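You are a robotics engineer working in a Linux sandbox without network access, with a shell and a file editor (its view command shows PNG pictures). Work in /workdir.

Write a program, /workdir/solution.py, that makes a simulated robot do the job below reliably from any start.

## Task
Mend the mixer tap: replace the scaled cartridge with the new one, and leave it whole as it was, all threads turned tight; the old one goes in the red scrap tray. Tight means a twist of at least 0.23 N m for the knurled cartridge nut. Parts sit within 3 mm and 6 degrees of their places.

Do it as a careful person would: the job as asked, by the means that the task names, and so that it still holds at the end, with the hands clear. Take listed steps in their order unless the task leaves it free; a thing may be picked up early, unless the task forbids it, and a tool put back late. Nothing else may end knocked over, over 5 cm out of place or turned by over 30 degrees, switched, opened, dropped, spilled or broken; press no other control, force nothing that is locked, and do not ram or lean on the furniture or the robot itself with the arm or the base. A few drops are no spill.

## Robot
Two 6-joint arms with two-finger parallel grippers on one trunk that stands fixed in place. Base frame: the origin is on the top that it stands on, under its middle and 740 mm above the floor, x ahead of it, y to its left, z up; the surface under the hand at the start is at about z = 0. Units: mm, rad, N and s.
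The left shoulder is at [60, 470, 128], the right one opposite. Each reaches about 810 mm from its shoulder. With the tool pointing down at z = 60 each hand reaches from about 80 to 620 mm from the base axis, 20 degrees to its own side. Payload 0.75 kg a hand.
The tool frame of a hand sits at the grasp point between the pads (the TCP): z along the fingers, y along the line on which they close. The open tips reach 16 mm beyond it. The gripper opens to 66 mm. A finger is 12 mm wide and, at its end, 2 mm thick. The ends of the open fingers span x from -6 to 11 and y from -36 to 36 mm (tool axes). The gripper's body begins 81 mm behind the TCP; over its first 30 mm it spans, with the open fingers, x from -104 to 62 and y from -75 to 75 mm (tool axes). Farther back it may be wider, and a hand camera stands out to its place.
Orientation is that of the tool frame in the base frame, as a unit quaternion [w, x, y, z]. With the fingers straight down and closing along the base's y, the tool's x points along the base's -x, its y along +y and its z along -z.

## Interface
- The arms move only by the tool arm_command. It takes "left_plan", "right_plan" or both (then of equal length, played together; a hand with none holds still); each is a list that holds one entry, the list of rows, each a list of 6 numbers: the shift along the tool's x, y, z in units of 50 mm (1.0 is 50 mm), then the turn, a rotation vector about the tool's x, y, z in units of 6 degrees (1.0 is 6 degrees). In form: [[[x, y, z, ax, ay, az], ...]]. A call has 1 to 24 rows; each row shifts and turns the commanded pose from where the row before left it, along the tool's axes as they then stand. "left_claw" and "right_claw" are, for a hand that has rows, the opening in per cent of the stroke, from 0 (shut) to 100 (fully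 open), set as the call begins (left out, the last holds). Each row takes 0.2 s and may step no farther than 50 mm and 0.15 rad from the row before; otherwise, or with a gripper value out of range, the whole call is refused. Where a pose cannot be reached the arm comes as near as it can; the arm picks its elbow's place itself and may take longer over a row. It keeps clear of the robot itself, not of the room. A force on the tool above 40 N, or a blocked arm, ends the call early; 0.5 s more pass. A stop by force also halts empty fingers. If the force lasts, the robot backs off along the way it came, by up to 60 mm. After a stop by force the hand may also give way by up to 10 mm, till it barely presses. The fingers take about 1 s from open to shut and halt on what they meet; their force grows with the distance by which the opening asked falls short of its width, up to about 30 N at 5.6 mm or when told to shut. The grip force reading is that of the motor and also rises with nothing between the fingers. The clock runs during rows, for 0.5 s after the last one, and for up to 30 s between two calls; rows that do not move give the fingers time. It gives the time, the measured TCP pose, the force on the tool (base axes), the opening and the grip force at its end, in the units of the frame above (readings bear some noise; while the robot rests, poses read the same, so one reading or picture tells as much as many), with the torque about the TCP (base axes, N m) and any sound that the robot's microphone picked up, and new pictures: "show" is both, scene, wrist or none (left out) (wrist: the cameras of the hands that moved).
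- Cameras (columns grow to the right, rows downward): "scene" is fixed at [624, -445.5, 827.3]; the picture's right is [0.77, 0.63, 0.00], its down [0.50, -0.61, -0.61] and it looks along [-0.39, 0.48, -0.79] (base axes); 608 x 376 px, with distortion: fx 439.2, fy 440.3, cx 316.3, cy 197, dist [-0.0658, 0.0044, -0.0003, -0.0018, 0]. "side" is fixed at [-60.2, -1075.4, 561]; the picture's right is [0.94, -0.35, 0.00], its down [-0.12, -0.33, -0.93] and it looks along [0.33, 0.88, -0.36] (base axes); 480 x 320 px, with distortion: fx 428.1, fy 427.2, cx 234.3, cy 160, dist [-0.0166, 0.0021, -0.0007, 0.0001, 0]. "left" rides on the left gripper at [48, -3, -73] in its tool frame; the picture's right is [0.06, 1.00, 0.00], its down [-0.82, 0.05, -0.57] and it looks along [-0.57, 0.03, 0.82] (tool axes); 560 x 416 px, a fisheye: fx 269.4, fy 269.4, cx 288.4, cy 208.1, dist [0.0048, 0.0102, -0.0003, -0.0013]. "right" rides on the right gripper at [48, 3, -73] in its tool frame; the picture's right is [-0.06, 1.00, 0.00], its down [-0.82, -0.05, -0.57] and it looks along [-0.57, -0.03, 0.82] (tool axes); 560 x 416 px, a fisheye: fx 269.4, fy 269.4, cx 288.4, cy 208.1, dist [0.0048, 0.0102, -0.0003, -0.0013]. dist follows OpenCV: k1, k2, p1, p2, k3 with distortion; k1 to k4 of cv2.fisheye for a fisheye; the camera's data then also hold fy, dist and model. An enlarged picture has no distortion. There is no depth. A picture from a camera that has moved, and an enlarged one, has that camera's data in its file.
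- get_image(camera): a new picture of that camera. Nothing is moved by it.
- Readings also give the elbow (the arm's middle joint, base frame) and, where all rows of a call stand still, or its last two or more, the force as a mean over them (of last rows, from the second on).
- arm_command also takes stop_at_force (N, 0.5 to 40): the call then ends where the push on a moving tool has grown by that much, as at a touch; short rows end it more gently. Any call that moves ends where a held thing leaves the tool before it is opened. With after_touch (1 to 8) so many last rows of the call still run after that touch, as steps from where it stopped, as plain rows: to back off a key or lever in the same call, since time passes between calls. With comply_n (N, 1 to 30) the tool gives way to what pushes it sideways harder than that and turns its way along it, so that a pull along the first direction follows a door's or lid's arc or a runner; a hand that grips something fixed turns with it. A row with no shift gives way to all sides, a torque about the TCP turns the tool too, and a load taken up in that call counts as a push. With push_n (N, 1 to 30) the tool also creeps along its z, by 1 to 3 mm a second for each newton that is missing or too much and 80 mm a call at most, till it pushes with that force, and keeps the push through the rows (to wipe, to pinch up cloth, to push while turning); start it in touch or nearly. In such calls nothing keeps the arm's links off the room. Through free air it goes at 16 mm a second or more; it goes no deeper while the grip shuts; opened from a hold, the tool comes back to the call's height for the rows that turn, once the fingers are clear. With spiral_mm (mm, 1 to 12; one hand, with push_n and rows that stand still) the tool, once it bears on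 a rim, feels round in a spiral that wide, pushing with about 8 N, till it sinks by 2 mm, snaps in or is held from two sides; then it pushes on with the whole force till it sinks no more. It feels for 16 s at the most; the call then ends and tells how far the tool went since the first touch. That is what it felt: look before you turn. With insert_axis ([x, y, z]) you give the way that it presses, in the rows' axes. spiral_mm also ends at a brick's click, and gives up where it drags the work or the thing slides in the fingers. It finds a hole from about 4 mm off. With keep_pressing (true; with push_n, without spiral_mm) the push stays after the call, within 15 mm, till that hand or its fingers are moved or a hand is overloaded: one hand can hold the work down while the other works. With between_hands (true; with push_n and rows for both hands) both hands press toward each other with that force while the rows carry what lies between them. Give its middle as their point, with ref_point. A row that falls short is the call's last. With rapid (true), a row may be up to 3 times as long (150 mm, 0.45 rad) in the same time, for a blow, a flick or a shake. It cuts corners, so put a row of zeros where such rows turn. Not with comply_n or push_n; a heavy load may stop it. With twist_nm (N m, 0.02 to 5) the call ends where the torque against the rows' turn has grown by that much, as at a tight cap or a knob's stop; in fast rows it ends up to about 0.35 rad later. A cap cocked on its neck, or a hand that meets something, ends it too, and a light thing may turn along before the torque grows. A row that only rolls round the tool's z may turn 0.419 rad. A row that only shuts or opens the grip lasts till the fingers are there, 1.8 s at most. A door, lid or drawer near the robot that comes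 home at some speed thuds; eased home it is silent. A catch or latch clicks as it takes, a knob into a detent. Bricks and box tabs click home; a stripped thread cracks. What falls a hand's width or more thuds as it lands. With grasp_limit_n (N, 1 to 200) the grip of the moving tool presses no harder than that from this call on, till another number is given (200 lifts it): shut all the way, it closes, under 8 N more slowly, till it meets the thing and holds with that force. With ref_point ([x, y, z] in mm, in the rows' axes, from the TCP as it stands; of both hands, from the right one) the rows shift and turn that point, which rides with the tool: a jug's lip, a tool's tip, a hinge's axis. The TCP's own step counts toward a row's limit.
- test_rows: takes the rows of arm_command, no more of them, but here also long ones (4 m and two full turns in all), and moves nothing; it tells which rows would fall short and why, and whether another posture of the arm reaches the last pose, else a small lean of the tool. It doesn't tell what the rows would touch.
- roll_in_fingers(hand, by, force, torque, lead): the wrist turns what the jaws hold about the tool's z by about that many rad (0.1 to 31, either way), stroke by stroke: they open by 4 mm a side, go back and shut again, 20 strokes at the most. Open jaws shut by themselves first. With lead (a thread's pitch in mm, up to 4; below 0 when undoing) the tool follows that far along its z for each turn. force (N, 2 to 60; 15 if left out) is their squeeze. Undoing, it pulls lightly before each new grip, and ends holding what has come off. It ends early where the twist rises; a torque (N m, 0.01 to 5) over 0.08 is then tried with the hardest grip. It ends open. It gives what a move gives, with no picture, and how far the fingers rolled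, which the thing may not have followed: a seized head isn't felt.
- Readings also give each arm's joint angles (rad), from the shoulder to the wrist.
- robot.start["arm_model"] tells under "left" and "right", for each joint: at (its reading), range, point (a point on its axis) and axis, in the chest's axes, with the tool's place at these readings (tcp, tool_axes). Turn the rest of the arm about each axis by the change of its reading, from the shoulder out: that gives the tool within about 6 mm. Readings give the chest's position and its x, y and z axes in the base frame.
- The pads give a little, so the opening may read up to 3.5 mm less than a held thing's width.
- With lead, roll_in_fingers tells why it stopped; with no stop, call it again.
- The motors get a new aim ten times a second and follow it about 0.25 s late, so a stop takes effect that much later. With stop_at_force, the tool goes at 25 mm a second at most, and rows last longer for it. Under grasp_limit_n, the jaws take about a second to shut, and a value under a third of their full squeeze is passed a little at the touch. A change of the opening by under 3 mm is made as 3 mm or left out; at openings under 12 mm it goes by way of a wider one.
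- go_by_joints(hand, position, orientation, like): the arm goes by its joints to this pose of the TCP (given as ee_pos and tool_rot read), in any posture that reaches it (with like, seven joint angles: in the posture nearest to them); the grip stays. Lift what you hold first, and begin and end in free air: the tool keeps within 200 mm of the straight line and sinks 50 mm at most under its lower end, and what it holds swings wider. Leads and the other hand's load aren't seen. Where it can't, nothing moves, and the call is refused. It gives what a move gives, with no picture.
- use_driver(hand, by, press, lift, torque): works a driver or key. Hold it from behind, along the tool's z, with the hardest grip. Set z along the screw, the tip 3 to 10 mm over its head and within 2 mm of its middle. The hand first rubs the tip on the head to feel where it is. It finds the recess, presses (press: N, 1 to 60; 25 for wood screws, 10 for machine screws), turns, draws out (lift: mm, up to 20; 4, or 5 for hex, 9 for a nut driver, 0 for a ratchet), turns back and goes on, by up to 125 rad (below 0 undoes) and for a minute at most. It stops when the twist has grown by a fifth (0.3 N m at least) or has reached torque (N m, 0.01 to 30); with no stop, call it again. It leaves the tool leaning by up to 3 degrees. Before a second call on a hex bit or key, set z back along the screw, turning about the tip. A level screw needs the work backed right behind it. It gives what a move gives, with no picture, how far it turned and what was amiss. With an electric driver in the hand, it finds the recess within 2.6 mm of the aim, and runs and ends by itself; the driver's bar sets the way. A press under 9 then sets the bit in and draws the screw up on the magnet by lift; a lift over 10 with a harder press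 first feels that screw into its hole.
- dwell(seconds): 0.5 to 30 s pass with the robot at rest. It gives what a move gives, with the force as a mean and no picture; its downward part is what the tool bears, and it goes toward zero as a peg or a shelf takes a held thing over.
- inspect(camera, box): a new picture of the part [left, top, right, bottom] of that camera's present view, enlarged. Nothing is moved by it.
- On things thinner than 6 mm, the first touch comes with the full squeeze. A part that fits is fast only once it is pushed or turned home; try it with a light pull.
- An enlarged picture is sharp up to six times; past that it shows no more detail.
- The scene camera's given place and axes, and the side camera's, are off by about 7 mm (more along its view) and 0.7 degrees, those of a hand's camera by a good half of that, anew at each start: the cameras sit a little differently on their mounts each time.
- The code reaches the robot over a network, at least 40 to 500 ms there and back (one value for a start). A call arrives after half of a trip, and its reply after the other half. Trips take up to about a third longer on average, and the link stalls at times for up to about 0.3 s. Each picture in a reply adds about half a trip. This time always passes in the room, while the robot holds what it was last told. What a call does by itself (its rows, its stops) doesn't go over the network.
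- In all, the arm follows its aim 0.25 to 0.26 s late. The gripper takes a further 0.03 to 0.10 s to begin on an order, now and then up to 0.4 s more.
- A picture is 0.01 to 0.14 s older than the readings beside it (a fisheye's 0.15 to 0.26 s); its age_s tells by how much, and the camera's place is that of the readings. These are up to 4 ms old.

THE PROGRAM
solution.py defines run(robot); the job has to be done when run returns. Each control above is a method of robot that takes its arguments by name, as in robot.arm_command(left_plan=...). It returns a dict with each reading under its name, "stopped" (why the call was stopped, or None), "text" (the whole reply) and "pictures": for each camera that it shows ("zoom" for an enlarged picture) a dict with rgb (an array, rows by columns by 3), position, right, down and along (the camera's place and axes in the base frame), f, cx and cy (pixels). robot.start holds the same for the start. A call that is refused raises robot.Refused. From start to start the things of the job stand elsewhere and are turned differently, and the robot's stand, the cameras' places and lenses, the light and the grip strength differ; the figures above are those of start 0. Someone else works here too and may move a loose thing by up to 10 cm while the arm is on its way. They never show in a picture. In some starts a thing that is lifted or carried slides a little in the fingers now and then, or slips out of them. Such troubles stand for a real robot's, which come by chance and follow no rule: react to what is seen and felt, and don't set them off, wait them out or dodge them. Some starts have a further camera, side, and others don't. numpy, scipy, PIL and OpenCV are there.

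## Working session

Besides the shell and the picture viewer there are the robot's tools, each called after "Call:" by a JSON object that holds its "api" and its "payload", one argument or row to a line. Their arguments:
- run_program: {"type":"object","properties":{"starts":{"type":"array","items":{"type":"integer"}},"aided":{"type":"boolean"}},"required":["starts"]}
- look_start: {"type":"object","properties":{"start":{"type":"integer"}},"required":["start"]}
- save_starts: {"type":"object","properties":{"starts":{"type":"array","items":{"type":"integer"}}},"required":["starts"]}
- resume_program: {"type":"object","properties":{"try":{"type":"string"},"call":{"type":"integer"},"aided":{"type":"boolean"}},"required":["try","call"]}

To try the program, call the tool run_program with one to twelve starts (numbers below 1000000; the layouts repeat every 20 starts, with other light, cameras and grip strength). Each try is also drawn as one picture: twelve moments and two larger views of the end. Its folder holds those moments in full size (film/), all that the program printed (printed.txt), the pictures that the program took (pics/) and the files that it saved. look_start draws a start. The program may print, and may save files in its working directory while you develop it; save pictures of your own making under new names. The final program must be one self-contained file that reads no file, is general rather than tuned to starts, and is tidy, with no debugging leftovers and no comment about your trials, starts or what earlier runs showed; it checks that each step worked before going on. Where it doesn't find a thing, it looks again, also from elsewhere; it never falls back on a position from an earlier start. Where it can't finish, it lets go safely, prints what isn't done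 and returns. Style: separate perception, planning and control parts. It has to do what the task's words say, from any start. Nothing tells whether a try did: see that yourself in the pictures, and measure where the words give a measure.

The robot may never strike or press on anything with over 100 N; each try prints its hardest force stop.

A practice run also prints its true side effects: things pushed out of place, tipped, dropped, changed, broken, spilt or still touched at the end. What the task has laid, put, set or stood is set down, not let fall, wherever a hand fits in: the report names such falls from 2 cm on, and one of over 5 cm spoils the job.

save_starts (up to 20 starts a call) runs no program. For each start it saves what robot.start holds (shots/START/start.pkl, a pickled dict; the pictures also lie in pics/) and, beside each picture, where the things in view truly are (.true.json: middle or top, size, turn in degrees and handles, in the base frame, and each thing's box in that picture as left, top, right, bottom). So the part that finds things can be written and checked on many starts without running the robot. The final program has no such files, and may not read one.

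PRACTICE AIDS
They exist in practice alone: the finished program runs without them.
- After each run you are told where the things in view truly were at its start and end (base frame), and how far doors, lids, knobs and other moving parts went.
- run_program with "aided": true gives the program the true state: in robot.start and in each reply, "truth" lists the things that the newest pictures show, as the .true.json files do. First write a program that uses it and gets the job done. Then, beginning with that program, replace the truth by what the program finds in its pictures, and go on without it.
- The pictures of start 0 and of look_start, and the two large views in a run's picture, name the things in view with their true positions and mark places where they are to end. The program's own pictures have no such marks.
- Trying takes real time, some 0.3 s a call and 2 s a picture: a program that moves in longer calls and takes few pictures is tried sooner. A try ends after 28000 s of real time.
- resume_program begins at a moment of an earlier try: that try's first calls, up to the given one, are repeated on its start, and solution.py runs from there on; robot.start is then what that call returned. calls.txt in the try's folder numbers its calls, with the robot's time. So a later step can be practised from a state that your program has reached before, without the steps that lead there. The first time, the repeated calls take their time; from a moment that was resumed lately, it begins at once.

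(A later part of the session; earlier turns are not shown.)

```bash
cd /workdir/src; cat b_shapes.py b_scene.py
```

```text
# ----------------------------------------------------------------------------------------------------------------------
# Perception: the things of the job, and finding them
# ----------------------------------------------------------------------------------------------------------------------

BOARD_TOP, TRAY_FLOOR, BLOCK_TOP = 9.0, 4.0, 44.0
BOARD = Shape(boxes=[(79, 91, -156, -144, 9, 22)],
              edges=[(rectangle(-147, 127, -327, 327, 8, 6), wood_outside)])
TAP = Shape(cylinders=[(27, 44, 47.8), (24, 44, 106.3), (16, 106, 116.9)],
            boxes=[(-55, 55, -75, 75, 9, 17), (-40, 40, -56, 56, 17, 44), (-114, 0, -15, 15, 62, 100),
                   (40, 58, -22, 22, 17, 38)],
            edges=[(rectangle(-40, 40, -56, 56, 44, 2), warm_inside), (ring(27, 47.8), any_step),
                   (ring(24, 106.3), any_step), (ring(16, 116.9), any_step), (ring(13.9, 116.9), any_step)],
            walls=[(24, 55, 105, any_step)], tint=warm_inside)
TRAY = Shape(boxes=[(-42, -38, -55, 55, 0, 22), (38, 42, -55, 55, 0, 22),
                    (-42, 42, -55, -51, 0, 22), (-42, 42, 51, 55, 0, 22)],
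             edges=[(line(a + (22,), b + (22,), 3), red_inside) for a, b in
                    (((-42, -44), (-42, 44)), ((-31, 55), (31, 55)), ((42, 44), (42, -44)), ((31, -55), (-31, -55)))],
             tint=red_inside)
NUT = Shape(cylinders=[(20, 0, 26)],
            edges=[(ring(20.3, 0.5, 2.5), any_step), (ring(19.9, 26), any_step), (ring(10.4, 26.1), any_step)],
            underside=[ring(16.9, 0)], walls=[(20.4, 2, 24, any_step)], tint=gold_inside)
COVER = Shape(cylinders=[(24, 0, 18), (22.8, 0, 31.3), (10.9, 0, 33.7)],
              edges=[(ring(24, 0.2, 2.5), any_step), (ring(22.8, 31.3), any_step), (ring(10.9, 33.7, 1), any_step)],
              underside=[ring(21.9, 0)], walls=[(24, 1, 16, any_step)])
LEVER = Shape(cylinders=[(20, 0.4, 20), (18, 0.4, 22)],
              boxes=[(-78, -10, -9, 9, 16, 20), (-78, -10, -6.5, 6.5, 15, 22)],
              edges=[(ring(19.9, 0.4, 2.5), any_step), (ring(20, 20), any_step), (ring(18, 22), any_step),
                     (line((-75, 6.5, 22), (-22, 6.5, 22)), any_step),
                     (line((-22, -6.5, 22), (-75, -6.5, 22)), any_step)],
              marks=[(ring(2, 22.3, 0.6, -12, 3), red_inside), (ring(2, 22.3, 0.6, -12, -3), blue_inside)],
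              underside=[rectangle(-4.3, 4.3, -4.3, 4.3, 0.4, 1),
                         line((-75, 6.5, 15), (-22, 6.5, 15)), line((-22, -6.5, 15), (-75, -6.5, 15))],
              walls=[(20, 2, 19, any_step)])


def cartridge(body, tint):
    corners = [(x, y) for x in (-3.9, 3.9) for y in (-3.9, 3.9)]
    return Shape(cylinders=[(12.5, 1, 29.8), (9.3, 29, 36.8)], boxes=[(-4, 4, -4, 4, 36, 57)],
                 edges=[(ring(12.5, 1, 1), body), (ring(12.5, 29.8, 1), any_step), (ring(9.3, 36.8, 1), any_step),
                        (rectangle(-4, 4, -4, 4, 57, 0.65), any_step)],
                 underside=[line(corner + (40,), corner + (56,), 1) for corner in corners],
                 walls=[(12.5, 2, 29, body)], tint=tint)


NEW_CARTRIDGE, OLD_CARTRIDGE = cartridge(blue_inside, blue_inside), cartridge(any_step, warm_inside)

# The outline of one finger from the middle of its inner face, in the tool's frame.
FINGER = np.array([(9.44, -0.06, 16.59), (-1.54, -0.09, 16.63), (-25.49, 6.65, -49.78), (-27, 7, -62), (11, 60, -70),
                   (29, 60, -55), (21, 27, -40), (18.38, 24.64, -34.38), (8.83, 2.42, 15.03)])


def finger_outlines(opening):
    outline = FINGER + [0, opening / 2, 0]
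    return outline, outline * [1, -1, 1]


def find_mount(view, nominal, opening):
    """Where the camera truly sits on its hand, from the fingers in its picture; None if they cannot be made out."""
    edges = []
    for outline, order in zip(finger_outlines(opening), (1, -1)):
        for a, b, low, high, pitch in ((0, 1, 0.15, 0.85, 1), (1, 2, 0.05, 0.9, 2.5), (7, 8, 0.2, 0.96, 1.8)):
            ends = [outline[a] + share * (outline[b] - outline[a]) for share in (low, high)]
            edges.append(line(*ends[::order], pitch))
    fingers = Thing("fingers", Shape(edges=[(np.concatenate(edges), dark_inside)]))
    camera = Thing("camera", Shape(), nominal)
    search(camera, view, fingers, [], camera, grid(steps(12, 1), steps(11, 1), steps(12, 2)), 0.011)
    found = fit(camera, [view], [fingers], [], {camera: np.repeat([4, 0.004], 3)}, [0.022, 0.011, 0.011])
    return camera.pose if found[fingers][0] > 0.5 else None


def find_board(view):
    """The board's pose in the base frame, or None if the picture does not show it."""
    camera, board, tries = Thing("camera", Shape(), view.pose), Thing("board", BOARD), []
    for yaw in steps(0.8, 0.2):
        board.pose = upright([300, 0, 0], yaw)
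        changes = grid(steps(180, 10), steps(200, 10), about_z=steps(0.08, 0.04))
        tries.append((search(camera, view, board, [], board, changes, 0.009, 60), board.pose))
    board.pose = max(tries, key=lambda entry: entry[0])[1]
    found = fit(camera, [view], [board], [], {board: np.array([10, 10, 5, 0, 0, 0.04])}, [0.02, 0.01, 0.006])
    board.pose[2, 3] = 0
    return board.pose if found[board][1] > 40 else None


ROUND, FOUND = 360, 0.5
AROUND, SQUARE, ENDWISE = (np.arange(count) * 2 * np.pi / count for count in (12, 4, 2))

# A place where the pads may hold a part: its pose in the part's frame, the width there, and the hand's headings.
Hold = namedtuple("Hold", "pose width headings")


class Part(Thing):
    """A loose part of the tap.

    seat, entry and clear are the heights of its foot where it sits on the tap, where its close fit begins and where it
    is free of the tap; at rest it lies there before it is screwed or pressed home. It may be mounted in any of the
    turns. It is laid once a hand has set it down, as against let it fall. Of its holds only the first serves while it
    stands on its foot; width is that of the last one used. lying and inverted are the stances in which it may land,
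    righted those in which to let it go so that it stands.
    """

    def __init__(self, name, shape, seat, entry, clear, sides, turns, holds):
        super().__init__(name, shape, sides=sides)
        self.seat, self.entry, self.clear, self.rest, self.turns = seat, entry, clear, seat, turns
        self.holds, self.width, self.laid, self.failed_grips = holds, holds[0].width, False, []
        self.radius, self.height = shape.cylinders[0][0], max(solid[-1] for solid in [*shape.cylinders, *shape.boxes])
        points = grid(steps(84, 12), steps(24, 12), 17)[:, :3]
        self.footprint = points[shape.distance(points) < 5] * [1, 1, 0]
        self.lying = [frame(turn([0, np.pi / 2, 0]), [-self.height / 2, 0, self.radius])]
        self.inverted = [frame(turn([np.pi, 0, 0]), self.height * UP)] if self.height < 2 * self.radius else []
        self.righted = [np.eye(4)]

    @property
    def stances(self):
        return [np.eye(4)] + self.lying + self.inverted

    @property
    def stands(self):
        return tilt_of(self.placed) < 0.7


class Scene:
    """What is known of the things on the board. A thing is found when the share FOUND of its edges is met."""

    def __init__(self):
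        self.board, self.tap, self.tray = Thing("board", BOARD), Thing("tap", TAP), Thing("scrap tray", TRAY, sides=2)
        hub = Hold(upright(13.5 * UP), 39, np.r_[steps(0.5, 0.25), steps(0.5, 0.25) + np.pi])
        handle_edges = Hold(upright([-66, 0, 12.5]), 17.5, ENDWISE)
        handle_faces = Hold(frame(turn([np.pi / 2, 0, 0]), [-36, 0, 18.5]), 7.5, ENDWISE)
        stem = Hold(upright(50 * UP), 7, SQUARE)
        self.lever = Part("lever", LEVER, 145, 159, 159, 1, [0], [hub, handle_edges, handle_faces])
        self.cover = Part("cover", COVER, 107, 134, 159, ROUND, [0], [Hold(upright(21 * UP), 47, AROUND)])
        self.nut = Part("nut", NUT, 108, 120, 159, ROUND, AROUND, [Hold(upright(15.5 * UP), 39.4, AROUND)])
        self.old = Part("old cartridge", OLD_CARTRIDGE, 101, 117, 117, 4, SQUARE, [stem])
        self.new = Part("new cartridge", NEW_CARTRIDGE, 101, 117, 117, 4, SQUARE, [stem])
        self.nut.rest, self.lever.rest = 113, 146
        self.lever.lying = [self.lever.lying[0] @ upright((0, 0, 0), roll) for roll in (-1.72, 1.72)]
        self.lever.righted = [frame(turn(tilt), 20 * np.sin(np.linalg.norm(tilt)) * UP)
                              for tilt in ([0, 0.96, 0], [0.7, 0, 0], [-0.7, 0, 0])]
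        self.things = [self.board, self.tap, self.lever, self.cover, self.nut, self.old]
        for part in self.things[2:]:
            part.parent, part.pose = self.tap, upright(part.seat * UP)

    @property
    def landmarks(self):
        return [self.board, self.tap] + [thing for thing in self.things if thing.parent is self.tap]

    def in_tray(self, point):
        return self.tray in self.things and (np.abs(carry(inverse(self.tray.pose), point)[:2]) < (42, 55)).all()

    def over_tap(self, thing):
        return thing.placed[2, 3] > 60 and np.hypot(*gap(thing.placed, self.tap.pose)[:2]) < 30

    def sits(self, part):
        """Tells whether the part, as last measured, is in its place on the tap."""
        askew = max(abs(wrapped(yaw_of(part.pose), 2 * np.pi / part.sides)), tilt_of(part.pose))
        off = part.pose[:3, 3] - part.rest * UP
        return part.parent is self.tap and np.hypot(*off[:2]) < 2.5 and off[2] < 2.5 and askew < np.radians(4)

    def floor(self, point):
        """The height of what a thing at this point would rest on."""
        if point[2] > BLOCK_TOP:
            return BLOCK_TOP
        on_board = -150 < point[0] < 130 and abs(point[1]) < 330
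        return BOARD_TOP * on_board + TRAY_FLOOR * self.in_tray(point)

    def has_room(self, thing, pose):
        """Tells whether the thing could rest at the pose: not inside the tap, and not in the air beside it."""
        way = self.tap.shape.distance(carry(inverse(self.tap.pose) @ pose, thing.shape.middle[None]))[0]
        return 6 < way and (way < 35 or carry(pose, thing.shape.middle)[2] < BLOCK_TOP)

    def forget(self, thing):
        """Strikes a thing that is no longer where it was from the list of known things."""
        thing.attach(None)
        self.things = [other for other in self.things if other is not thing]

    def locate(self, camera, views, doubt=3.0):
        """Corrects the pose of the camera's hand, which is off by about doubt mm, by the edges of board and tap."""
        spreads = {camera.parent: np.repeat([doubt, doubt / 200], 3)}
        if views[0].fisheye:
            fit(camera, views[:1], [self.board], self.things, spreads, np.geomspace(0.012 * min(doubt, 5), 0.008, 4))
            spreads[self.tap] = np.array([2, 2, 0, 0, 0, 0.03])
        return fit(camera, views, self.landmarks, self.things, spreads, [0.025, 0.014, 0.008, 0.004])

    def locate_anew(self, camera, view):
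        """The same for a hand whose pose is only roughly known."""
        turns = grid(about_x=steps(0.2, 0.02), about_y=steps(0.2, 0.02), about_z=steps(0.15, 0.03))
        search(camera, view, self.board, self.things, camera.parent, turns, 0.022)
        self.locate(camera, [view], 15)
        return self.locate(camera, [view])

    def follow_tap(self, camera, view):
        """Looks for a tap that has been shifted, first near by and then farther off; tells whether it was found."""
        before, mm = self.tap.pose, 1 / np.linalg.norm(self.tap.pose[:3, 3] + 60 * UP - camera.placed[:3, 3])
        for span, swing in ((20, 0.3), (110, 0.7)):
            turned = [nudged(before, change) for change in grid(about_z=steps(swing, 0.1))]
            self.tap.pose = self.sweep(camera, view, self.tap, turned, span, mm)[0]
            if self.measure(camera, [view], self.tap, [2, 2, 0, 0, 0, 0.05]) >= FOUND + 0.1:
                return True
            self.tap.pose = before
        return False

    def sweep(self, camera, view, thing, poses, span, mm):
        """Shifts each pose by up to span to where the thing's edges stand out most; gives them, the best first."""
        tries, pitch = [], max(2, span / 36)
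        for thing.pose in poses:
            shifts = grid(steps(span, pitch), steps(span, pitch))
            tries.append((search(camera, view, thing, self.things, thing, shifts, 0.75 * pitch * mm), thing.pose))
        return [pose for _, pose in sorted(tries, key=lambda entry: -entry[0])]

    def measure(self, camera, views, thing, spread):
        """Fits the thing to the pictures, within about this spread, if it is there; gives the share of edges met."""
        erect = abs(thing.pose[2, 2]) > 0.8
        hand, spread = camera.parent, np.minimum(spread, [np.inf] * 5 + [1.25 / thing.sides if erect else 0.1])
        before, mm = (hand.pose, thing.pose), 1 / np.linalg.norm(thing.placed[:3, 3] - camera.placed[:3, 3])
        shifts = grid(*(steps(2.5 * doubt, 1) for doubt in spread[:3]))
        search(camera, views[-1], thing, self.things, thing, shifts, 0.8 * mm, 140)
        if spread[5] > 0.2:
            fit(camera, views, [thing], self.things, {thing: spread * [1, 1, 1, 1, 1, 0]}, np.array([2, 1]) * mm)
        search(camera, views[-1], thing, self.things, thing, grid(about_z=steps(2.5 * spread[5], 0.02)), 0.6 * mm, 400)
        if not erect and thing.sides == 4 and thing.parent is None:
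            rolls = np.outer(steps(np.pi / 4, 0.1), np.r_[0, 0, 0, thing.pose[:3, 2]])
            search(camera, views[-1], thing, self.things, thing, rolls, 0.6 * mm, 400)
        targets = list(dict.fromkeys([thing] + self.landmarks))
        spreads = {hand: np.repeat([1, 0.004], 3), thing: spread}
        share, count = fit(camera, views, targets, self.things, spreads, np.array([2.5, 1.5, 1, 0.6, 0.5]) * mm)[thing]
        share *= min(1, count / 40)
        if share < FOUND:
            hand.pose, thing.pose = before
        return share

    def best_of(self, camera, views, thing, poses, spread, least=FOUND):
        """Measures the thing starting from each of the poses and keeps the best result; tells whether it was found."""
        hand, tries = camera.parent, [(least, camera.parent.pose, thing.pose)]
        for thing.pose in poses:
            hand.pose = tries[0][1]
            tries.append((self.measure(camera, views, thing, spread), hand.pose, thing.pose))
        share, hand.pose, thing.pose = max(tries, key=lambda entry: entry[0])
        return share > least

    def likely_places(self, camera, view, thing):
        """The places on and round the board where the picture shows something like the thing, the likeliest first."""
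        xs, ys = steps(240, 3), steps(420, 3)
        points = grid(xs, ys, 25)[:, :3]
        pixels, eye = view.project(carry(inverse(camera.placed), points)), camera.placed[:3, 3]
        free = view.shows(pixels) & (np.linalg.norm(points - eye, axis=1) < 480)
        for other in self.things:
            inward = inverse(other.placed)
            free &= ~other.shape.hides(carry(inward, points), carry(inward, eye), 5)
        ground = eye + (points - eye) * (eye[2] - BOARD_TOP) / (eye[2] - 25)
        beyond = np.maximum(np.abs(ground[:, 0] + 10) - 140, np.abs(ground[:, 1]) - 330)
        regions = [(beyond < -8, 1.0), ((beyond > 8) & (ground[:, 0] < 140), 0.3)]
        if self.tray in self.things:
            off_tray = (np.abs(carry(inverse(self.tray.pose), points)[:, :2]) - (42, 55)).max(1)
            regions = [(region & (off_tray > 12), weight) for region, weight in regions] + [(off_tray < -4, 0.5)]
        colours, oddness = view.sample(pixels).reshape(len(xs), len(ys), 3), 0
        for region, weight in regions:
            mask = np.float32(region & free).reshape(len(xs), len(ys), 1)
            usual = cv2.blur(colours * mask, (45, 45)) / (cv2.blur(mask, (45, 45))[..., None] + 1e-6)
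            oddness = oddness + weight * mask[..., 0] * thing.shape.tint(colours, usual).clip(0)
        aside = np.linalg.norm(carry(inverse(camera.parent.pose), points)[:, :2], axis=1)
        oddness, places = cv2.GaussianBlur(oddness, (0, 0), 3).ravel() / (1 + (aside / 150) ** 2), []
        while len(places) < 3 and oddness.max() > 1.5:
            places.append(points[oddness.argmax()])
            oddness[np.linalg.norm(points - places[-1], axis=1) < 50] = 0
        ledge = carry(self.tap.pose, [0, np.copysign(42, eye[1] - self.tap.pose[1, 3]), BLOCK_TOP + 16])
        return places + [ledge] * bool(thing.pose[2, 3] > BLOCK_TOP - 5 and np.linalg.norm(ledge - eye) < 300)

    def recognise(self, camera, view, thing, place):
        """Tells whether the thing is near the place, and if so takes note of how it stands or lies."""
        before, mm = thing.pose, 1 / np.linalg.norm(place - camera.placed[:3, 3])
        foot, poses = np.r_[place[:2], self.floor(place)], []
        for other in self.things:
            known = [rectangle(*box[:4], height) for box in other.shape.boxes[:2] for height in box[4:]]
            for edge in known * (other is self.tap) + [edge for edge, _ in visible_edges(other, camera, self.things)]:
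                view.cover(carry(inverse(camera.placed) @ other.placed, edge), 5 * mm)
        self.things = self.things + [thing]
        for stance in thing.stances if isinstance(thing, Part) else [np.eye(4)]:
            stance = nudged(stance, np.r_[-carry(stance, thing.shape.middle)[:2], 0, 0, 0, 0])
            yaws = steps(np.pi / (thing.sides if abs(stance[2, 2]) > 0.8 else 1), 0.1)
            poses += self.sweep(camera, view, thing, [upright(foot, yaw) @ stance for yaw in yaws], 44, mm)[:3]
        poses = [pose for pose in poses if self.has_room(thing, pose)]
        if self.best_of(camera, [view], thing, poses, [2, 2, 0, 0, 0, 2], FOUND + 0.1):
            return True
        self.forget(thing)
        thing.pose = before
        return False
```

```bash
cd /workdir/src; cat c_chain.py d_arm.py
```

```text
# ----------------------------------------------------------------------------------------------------------------------
# Planning
# ----------------------------------------------------------------------------------------------------------------------

class Chain:
    """The kinematics of one arm. offsets and rest stand for what the arm's readings are known to be off by.

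    spin is 1 if the last joint's angle grows counterclockwise, as seen from behind the tool, and -1 otherwise.
    """

    MARGIN = np.array([0.1, 0.1, 0.35, 0.1, 0.1, 0.1])

    def __init__(self, start, side, base):
        model = start["arm_model"][side]
        self.moving = [i for i, axis in enumerate(model["axis"]) if np.linalg.norm(axis) > 0.5]
        chest = base @ frame(np.transpose(start["chest axes"]), start["chest position"])
        self.zero = np.array(model["at"])[self.moving]
        self.low, self.high = np.array(model["range"])[self.moving].T + [self.MARGIN, -self.MARGIN]
        self.low[1] = -0.2  # an upper arm that leans farther back could meet the room
        self.points = carry(chest, model["point"])[self.moving]
        self.axes = unit(model["axis"])[self.moving] @ chest[:3, :3].T
        self.tool = chest @ frame(Rotation.from_matrix(np.transpose(model["tool_axes"])).as_matrix(), model["tcp"])
        self.spin = -np.sign(self.axes[5] @ self.tool[:3, 2])
        self.offsets, self.rest = np.zeros(6), np.zeros(6)

    def forward(self, joints):
        """The tool's pose and its Jacobian."""
        rotation, shift, axes, points = np.eye(3), np.zeros(3), [], []
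        for axis, point, angle in zip(self.axes, self.points, joints + self.offsets - self.zero):
            axes.append(rotation @ axis)
            points.append(rotation @ point + shift)
            rotation = rotation @ turn(axis * angle)
            shift = points[-1] - rotation @ point
        pose = nudged(frame(rotation, shift) @ self.tool, self.rest)
        return pose, np.vstack([np.cross(axes, pose[:3, 3] - points).T, np.transpose(axes)])

    def solve(self, goal, joints=None):
        """The joint angles that come closest to the goal, and by how much they miss it."""
        scale, joints = np.repeat([1.0, 200.0], 3), (self.zero if joints is None else joints).copy()
        pose = self.forward(joints)[0]
        bearings = [np.arctan2(*(end[:2, 3] - self.points[0, :2])[::-1]) for end in (goal, pose)]
        swing = wrapped(bearings[0] - bearings[1])
        joints[0] += swing * np.sign(self.axes[0, 2])
        joints[5] = wrapped(joints[5] + self.spin * (yaw_of(goal @ inverse(pose)) - swing))
        for _ in range(20):
            pose, jacobian = self.forward(joints)
            miss, jacobian = gap(goal, pose) * scale, jacobian * scale[:, None]
            for _ in range(2):
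                step = np.linalg.solve(jacobian.T @ jacobian + 25 * np.eye(6), jacobian.T @ miss)
                jacobian = jacobian * np.where(step < 0, joints > self.low, joints < self.high)
            joints, last = np.clip(joints + step / max(1, np.abs(step).max() / 0.4), self.low, self.high), joints
            if np.abs(joints - last).max() < 2e-4:
                break
        return joints, np.linalg.norm(miss)

    def strain(self, poses):
        """A cost for taking these poses one after the other: a stretched arm is less exact."""
        joints, cost = None, 0.0
        for pose in poses:
            joints, miss = self.solve(pose, joints)
            cost += 20 * miss + 30 * max(0, 0.85 - joints[2]) + 40 * max(0, abs(joints[5]) - 2.6) + 0.2 * abs(joints[5])
        return cost


# The tool's pose in a part's frame, and the part's width between the pads.
Grip = namedtuple("Grip", "pose width")

PADS = np.array([3.0, 0.0, 9.0])
LEANS, ALL_LEANS = np.radians([0, 7, 14, 21, 28]), np.radians(np.arange(-177, 180, 6))
HOVER, ROOM = 55.0, 15.0
GRIPPER = np.concatenate([grid(np.linspace(-104, 62, 9), np.linspace(-75, 75, 8), [-81, -111]),
                          grid(steps(22, 22) + 50, steps(22, 22), -62),
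                          grid(steps(45, 45), steps(45, 45), [-140, -180, -220])])[:, :3]
JAW = np.concatenate([grid(np.linspace(x0, x1, 3), np.linspace(y0, y1, 3), z)[:, :3] for x0, x1, y0, y1, z in
                      [*np.linspace((-2, 10, 0, 3, 16), (-20, 19, 5, 25, -34), 5),
                       (-24, 24, 6, 38, -45), (-27, 29, 7, 50, -55)]])


def hand_points(opening):
    """Points on the outside of a hand, in its tool frame."""
    jaw = JAW + [0, opening / 2, 0]
    return np.concatenate([GRIPPER, jaw, jaw * [1, -1, 1]])


def opening_for(width):
    return min(66.0, width + 25)


def grip_on(hold, heading, lean, pads=PADS):
    return Grip(hold.pose @ pointing_down((0, 0, 0), heading, lean) @ frame(position=-pads), hold.width)


def grips_on(part, pose):
    """The grips worth trying on the part at this pose."""
    holds, leans = (part.holds[:1], LEANS) if pose[2, 2] > 0.7 else (part.holds, ALL_LEANS)
    return [grip_on(hold, heading, lean) for hold in holds for lean in leans
            for heading in (hold.headings if abs(pose[2, 2]) > 0.7 else ENDWISE)]


def resting(part):
    """The part's pose for gripping: without a slight tilt, likely a fault of measuring, or a roll as it lies."""
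    pose = part.placed
    if abs(pose[2, 2]) < 0.7 and part.sides > 1:
        return pose @ upright((0, 0, 0), np.arctan2(-pose[2, 1], -pose[2, 0]))
    return upright(pose[:3, 3], yaw_of(pose)) if tilt_of(pose) < 0.12 else pose


def lift_from(part, holder, scene):
    """How far the part is raised from the holder, and how far over it a hand begins its approach."""
    return max(40.0, part.clear + 12 - part.seat) if holder is scene.tap else HOVER


def clearance(points, things):
    return min((thing.shape.distance(carry(inverse(thing.placed), points)).min() for thing in things), default=np.inf)


def stance_cost(scene, hand, part, holder, pose, grip):
    """A cost for having the hand at this grip with the part at the pose."""
    tool = pose @ grip.pose
    body = carry(tool, GRIPPER)
    if tool[2, 2] > 0 or body[:, 2].min() < BOARD_TOP + 6:
        return np.inf
    others = [thing for thing in scene.things
              if thing is not part and not (holder is scene.tap and scene.tap in (thing, thing.parent))]
    points, lift = carry(tool, hand_points(opening_for(grip.width))), lift_from(part, holder, scene)
    if clearance(points + lift * UP, others) < 6:
        return np.inf
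    room = min(clearance(points + rise * UP, others) for rise in (0, lift / 3, 2 * lift / 3))
    crowding = 3 * max(0.0, ROOM - room) + 20 * max(0.0, 3 - room)
    floor = scene.floor(pose[:3, 3] * [1, 1, 0])
    lowness = max(0.0, BOARD_TOP + 20 - body[:, 2].min()) + 20 * max(0.0, floor - 1 - points[:, 2].min())
    astride_edge = 50 * (len({scene.floor(tip) for tip in points[points[:, 2] < BOARD_TOP + 4]}) > 1)
    toward_leaflet = max(0.0, (body[:, 0] - 130 - 0.4 * body[:, 2]).max())
    return crowding + lowness + astride_edge + toward_leaflet + hand.chain.strain([raised(tool, lift), tool])


def plan_place(scene, hand, part, grip, places):
    """The cheapest of the places, each a holder and a pose in its frame, for this grip; with its cost."""
    costs = [stance_cost(scene, hand, part, holder, holder.placed @ pose, grip) for holder, pose in places]
    return min(zip(costs, places), key=lambda option: option[0], default=(np.inf, None))


def plan_grip(scene, hands, part, pose, places, limit=200.0):
    """The hand and the grip with which the part is best taken from the pose to one of the places, if there is one."""
    options = []
    for hand, grip in itertools.product(hands, grips_on(part, pose)):
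        tool = pose @ grip.pose
        cost = 12 * (np.pi - tilt_of(tool)) + hand.parked + stance_cost(scene, hand, part, part.parent, pose, grip)
        for failed in part.failed_grips:
            cost += 40 * max(0, 1 - np.linalg.norm(gap(tool, failed) / np.repeat([30, 0.6], 3)))
        options.append((cost, hand, grip))
    best = (limit, None)
    for cost, hand, grip in sorted(options, key=lambda option: option[0]):
        if cost < best[0]:
            best = min(best, (cost + plan_place(scene, hand, part, grip, places)[0], (hand, grip)), key=lambda b: b[0])
    return best[1]


def plan_spots(scene, hands, part, stances, room=65):
    """Free places on the board for the part in these stances, one for each hand that has a good one in easy reach."""
    others, options = [thing for thing in scene.things if thing is not part], []
    spots = grid(steps(100, 20), steps(300, 20), BOARD_TOP)[:, :3]
    from_tap = np.linalg.norm(spots[:, :2] - scene.tap.pose[:2, 3], axis=1)
    costs = 0.02 * np.abs(spots[:, 1]) + (90 + room - from_tap).clip(0)
    for i, spot in enumerate(spots):
        points = part.footprint + spot
        beyond = np.maximum(np.abs(points[:, 0] + 15) - 110, np.abs(points[:, 1]) - 305).max()
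        costs[i] += 2 * max(0, beyond) + 0.02 * max(0, room - clearance(points + 17 * UP, others)) ** 2
    for hand in hands:
        reach = np.linalg.norm(spots[:, :2] - hand.chain.points[0, :2], axis=1)
        total = costs + 0.3 * (np.abs(reach - 370) - 110).clip(0)
        options.append((total.min(), spots[total.argmin()]))
    best = min(cost for cost, _ in options)
    return [(scene.board, upright(spot) @ stance) for cost, spot in options if cost < best + 20 for stance in stances]


def turned(stances, yaws=AROUND):
    return [upright((0, 0, 0), yaw) @ stance for stance in stances for yaw in yaws]


def plan_stand_up(scene, hands, part, limit):
    """The places to take a fallen part to next: upright if the cost limit allows, else in a stance on the way there."""
    def spots(stances):
        return [place for hand in hands for place in plan_spots(scene, [hand], part, turned(stances), 110)]

    def feasible(pose, places, limit):
        return plan_grip(scene, hands, part, pose, places, limit) is not None

    places, pose = spots(part.righted), resting(part)
    if feasible(pose, places, limit):
        return places
    inverted = pose[2, 2] < -0.7
    stances = part.inverted if inverted and part is scene.lever else part.lying
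    easy = [(holder, between) for holder, between in spots(stances) if feasible(between, places, limit - 25)]
    if not inverted or part is scene.lever:
        return easy
    places = [(holder, lying @ upright((0, 0, 0), roll)) for holder, lying in easy for roll in AROUND[:6]]
    if feasible(pose, places, limit):
        return places
    return [(holder, between) for holder, between in spots(part.inverted)
            if not easy or min(np.hypot(*gap(between, lying)[:2]) for _, lying in easy) < part.height]


def plan_view(hand, point, height=200):
    """A pose within easy reach from which the hand's camera has a free view of the point on the table."""
    shoulder = hand.chain.points[0, :2]
    way = point[:2] - shoulder
    reach = np.clip(np.linalg.norm(way), 330, 520)
    lean = np.arctan2(np.linalg.norm(way) - reach, height).clip(-0.4, 0.6)
    return pointing_down([*(shoulder + reach * unit(way)), height], np.arctan2(way[1], way[0]), lean)


def plan_path(scene, hand, goal):
    """Joint angles, a short step apart, that take the hand to the goal over the things in its way."""
    start, (end, miss) = hand.joints, hand.chain.solve(goal)
    if miss > 8:
        raise Trouble(f"the {hand.name} cannot reach its goal")
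    points, others = hand.outline(), [thing for thing in scene.things if thing is not hand.load]

    def room(path):
        swept = np.concatenate([carry(hand.chain.forward(joints)[0], points) for joints in path])
        return min(clearance(swept, others), swept[:, 2].min() - BOARD_TOP)

    least, options = min(4, room([start]) - 1), []
    needed = max(least, min(ROOM, room([start]) - 1, room([end]) - 1))
    for height in (0, max(hand.pose[2, 3], goal[2, 3]), 160, 190, 215, 240):
        lifted = [hand.chain.solve(raised(pose, max(0, height - pose[2, 3])), joints)[0]
                  for pose, joints in ((hand.pose, start), (goal, end))]
        corners, path = [start, *lifted, end], []
        for a, b in zip(corners, corners[1:]):
            length = np.abs(b - a) @ [450, 450, 350, 180, 180, 0]
            count = int(np.ceil(max(length / 25, np.abs(b - a).sum() / 0.11) - 0.05))
            path += list(np.linspace(a, b, count + 1)[1:])
        options.append((room(path + [end]), path))
        if options[-1][0] >= needed:
            return path
    best, path = max(options, key=lambda option: option[0])
    if best < least:
        raise Trouble(f"the {hand.name} has no free way to its goal")
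    return path


# ----------------------------------------------------------------------------------------------------------------------
# Control: the hands
# ----------------------------------------------------------------------------------------------------------------------

class Hand(Thing):
    """One arm with its gripper and camera. Its pose is the true one: the readings, corrected by what the camera saw."""

    PLAY = np.array([1.2, 11.0, 3.0, 2.0, 2.5, 1.2]) * 1e-3
    STIFFNESS = np.array([100, 240, 170, 50, 150, 12]) * 1e3

    def __init__(self, robot, side, base, reply):
        super().__init__(side + " hand", Shape())
        self.robot, self.side, self.base = robot, side, base
        self.nominal, self.chain = Chain(robot.start, side, base), Chain(robot.start, side, base)
        self.normal, self.evidence = np.diag(np.r_[np.full(6, 0.03), np.full(3, 15)] ** -2), np.zeros(9)
        self.slack, self.load, self.parked, self.heard = np.zeros(6), None, False, ""
        self.read(reply)
        self.lens = View(reply["pictures"][side])
        self.camera = Thing("camera", Shape(), base @ self.lens.pose)
        self.camera.attach(self)

    def call(self, control, **arguments):
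        try:
            return getattr(self.robot, control)(**arguments)
        except self.robot.Refused as refusal:
            raise Trouble(f"a call was refused: {refusal}")

    def read(self, reply):
        w, x, y, z = reply[self.side + "_tool_rot"]
        tool = self.base @ frame(Rotation.from_quat([x, y, z, w]).as_matrix(), reply[self.side + "_ee_pos"])
        joints = np.array(reply[self.side + "_joint angles"])[self.chain.moving]
        pose, jacobian = self.nominal.forward(joints)
        self.joints = joints + np.linalg.solve(jacobian, gap(tool, pose))
        self.pose = self.chain.forward(self.joints)[0]
        self.opening, self.wrist = reply[self.side + "_opening"], self.chain.spin * self.joints[5]
        self.push, self.twist = reply[self.side + "_contact_force"][2], reply[self.side + "_wrist_torque"][2]
        self.heard += str(reply.get("heard") or "")

    def learn(self, fully):
        """Takes the present pose, as a picture gave it, for right. A full view also tells of the joints' offsets."""
        if fully:
            pose, jacobian = self.nominal.forward(self.joints)
            weights = np.repeat([1.0, 250.0], 3)
            slope = np.c_[jacobian, np.eye(6, 3)] * weights[:, None]
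            self.normal += slope.T @ slope
            self.evidence += slope.T @ (gap(self.pose, pose) * weights)
            self.chain.offsets = np.linalg.solve(self.normal, self.evidence)[:6]
        self.chain.rest = np.zeros(6)
        self.chain.rest = gap(self.pose, self.chain.forward(self.joints)[0])

    def over(self, point, height, lean=0.0):
        """The pose at this height over the point, heading away from the shoulder."""
        return pointing_down([*point[:2], height], np.arctan2(*(point - self.chain.points[0])[1::-1]), lean)

    def outline(self):
        """Points on the outside of the hand and round what it holds."""
        points = hand_points(self.opening)
        if self.load:
            corners = [self.load.footprint + height * UP for height in (0, self.load.height)]
            points = np.concatenate([points, carry(self.load.pose, np.concatenate(corners))])
        return points

    def view(self, picture):
        view = View(picture)
        for outline in finger_outlines(self.opening):
            view.cover(carry(inverse(self.camera.pose), loop(outline, 3)[None, :, 0]), 0.012)
        return view

    def settle(self):
        """Pictures are older than the readings, so the arm has to stand for a moment before one is taken."""
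        self.read(self.call("dwell", seconds=0.6))

    def wide_view(self):
        return self.view(self.call("get_image", camera=self.side)["pictures"][self.side])

    def close_view(self, point, radius):
        seen_at = carry(inverse(self.camera.placed), point)
        half = min(130, self.lens.focal[0] * radius / np.linalg.norm(seen_at))
        middle = np.clip(self.lens.project(seen_at), half, self.lens.size - half)
        box = [int(value) for value in np.r_[middle - half, middle + half]]
        return self.view(self.call("inspect", camera=self.side, box=box)["pictures"]["zoom"])

    def run(self, rows, opening=None, **options):
        """Runs rows given in mm and rad; gives the reason if the call was stopped."""
        rows = (np.array(rows) / np.repeat([50, np.radians(6)], 3)).tolist()
        if opening is not None:
            options[self.side + "_claw"] = float(100 * opening / 66)
        reply = self.call("arm_command", **{self.side + "_plan": [rows]}, **options)
        self.read(reply)
        if reply["stopped"] or "push_n" in options:
            self.slack[:] = 0
        if self.load and self.opening < self.load.width - 4:
            raise Trouble(f"the {self.load.name} slipped out of the fingers")
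        return reply["stopped"]

    def set_fingers(self, opening):
        self.run(np.zeros((2, 6)), opening)

    def roll(self, angle, pace, **options):
        """Turns the last joint alone, counterclockwise as seen from above; gives the reason if it was stopped."""
        count = int(np.ceil(abs(angle) / pace))
        rows = grid(about_z=np.full(count, -angle / max(count, 1)))
        for first in range(0, count, 24):
            stopped = self.run(rows[first:first + 24], **options)
            if stopped:
                return stopped

    def _slack_after(self, travel, slack):
        """Friction leaves each joint behind its aim, by the slack, on the side from which it came."""
        ahead = np.sign(travel) * np.maximum(self.PLAY, np.sign(travel) * slack)
        return np.where(np.abs(travel) > 3e-4, ahead, slack)

    def _aim_at(self, aims, opening=None, **options):
        """Leads the joints' aims through these angles; tells if it was stopped."""
        poses = [self.nominal.forward(aim)[0] for aim in [self.joints + self.slack, *aims]]
        moves = [inverse(before) @ after for before, after in zip(poses, poses[1:])]
        stopped = self.run([np.r_[move[:3, 3], turn_of(move[:3, :3])] for move in moves], opening, **options)
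        if not stopped:
            self.slack = aims[-1] - self.joints
        return stopped

    def bear(self, force):
        """Sets the joints' aims off from where they stand, so that the hand bears straight up with this force."""
        torques = force * self.chain.forward(self.joints)[1][2]
        last = self.joints + self.slack
        aim = self.joints + torques / self.STIFFNESS + np.tanh(torques / 500) * self.PLAY
        return self._aim_at(np.linspace(last, aim, 3 + int(np.abs(aim - last).sum() / 0.04))[1:])

    def tug(self, by):
        """One brisk, short pull straight up; the inertia of what the load is stuck on keeps that in its place."""
        lift = self.chain.forward(self.joints)[1][2]
        give, aim = lift / self.STIFFNESS, self.joints + self.slack
        self._aim_at([aim + share * by * give / (lift @ give) for share in (1, 1, 1, 1, 1, 0.5, 0, 0)], rapid=True)

    def follow(self, path, opening=None):
        """Moves through these joint angles, taking up the slack of joints that turn back; tells if it was stopped."""
        for first in range(0, len(path), 24):
            start = joints = self.joints
            slack, aims = self.slack, []
            for goal in path[first:first + 24]:
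                slack, joints = self._slack_after(goal - joints, slack), goal
                aims.append(joints + slack)
            stopped = self._aim_at(aims, opening)
            if stopped:
                return stopped
            moved = np.abs(self.joints - start) > 1.5e-3
            self.slack = np.where(moved, np.sign(slack) * self.PLAY, self.slack).clip(-2 * self.PLAY, 2 * self.PLAY)

    def trim(self, change, point):
        """The joints' travel for a small change at the point, and the rise that it gives.

        A joint that has to turn back lands less surely, and is left alone if the others can do its work.
        """
        tolerance = np.array([0.3, 0.3, 1.5, 0.015, 0.015, 0.015])
        jacobian = self.chain.forward(self.joints)[1]
        jacobian[:3] += np.cross(jacobian[3:].T, point - self.pose[:3, 3]).T
        slope, wanted, options = jacobian / tolerance[:, None], change / tolerance, []
        for used in itertools.product((0, 1), repeat=6):
            part = slope * used
            travel = np.linalg.solve(part.T @ part + 100 * np.eye(6), part.T @ wanted)
            doubt = 0.12 * self.PLAY * used + 0.25 * np.abs(self._slack_after(travel, self.slack) - self.slack)
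            options.append((np.sum((part @ travel - wanted) ** 2) + np.sum((slope * doubt) ** 2), tuple(travel)))
        travel = np.array(min(options)[1])
        return travel, jacobian[2] @ travel

    def creep(self, goal, pace, tolerance=np.inf, force=13.0):
        """Brings the hand, or what it holds, up or down to the goal, keeping it in line; tells whether it got there.

        It gives up, and eases off, when the hand stays behind its aim against this force.
        """
        thing, owed, spare = self.load or self, 0.0, 3
        way = np.sign(goal[2, 3] - thing.placed[2, 3])
        while owed < 2 or (-way * self.push < force and owed < 2.5 * force):
            change, height = gap(goal, thing.placed), thing.placed[2, 3]
            if change[2] * way < 1.5:
                spare, overshot = spare - 1, change[2] * way < -2.5 - tolerance
                if spare < 0 or np.hypot(*change[:2]) < tolerance and not overshot:
                    return True
                way = -way if overshot else way
            change[2] = way * np.clip(change[2] * way, 0, pace)
            travel, rise = self.trim(change, thing.placed[:3, 3])
            if self.follow(np.linspace(self.joints, self.joints + travel, 3 + int(np.abs(travel).sum() / 0.08))[1:]):
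                return False
            asked, gained = max(rise * way, 0.5), max((thing.placed[2, 3] - height) * way, 0)
            owed = 0.0 if gained > 0.6 * asked and -way * self.push < 10 else max(0.0, owed + asked - gained)
        self.run(np.tile(np.r_[-way * owed / 4 * self.pose[2, :3], 0, 0, 0], (4, 1)))
        self.slack[:] = 0
        return False

    def press(self, force, **options):
        """Pushes straight down with this force."""
        return self.run(np.zeros((8, 6)), push_n=force, insert_axis=(-self.pose[2, :3]).tolist(), **options)
```

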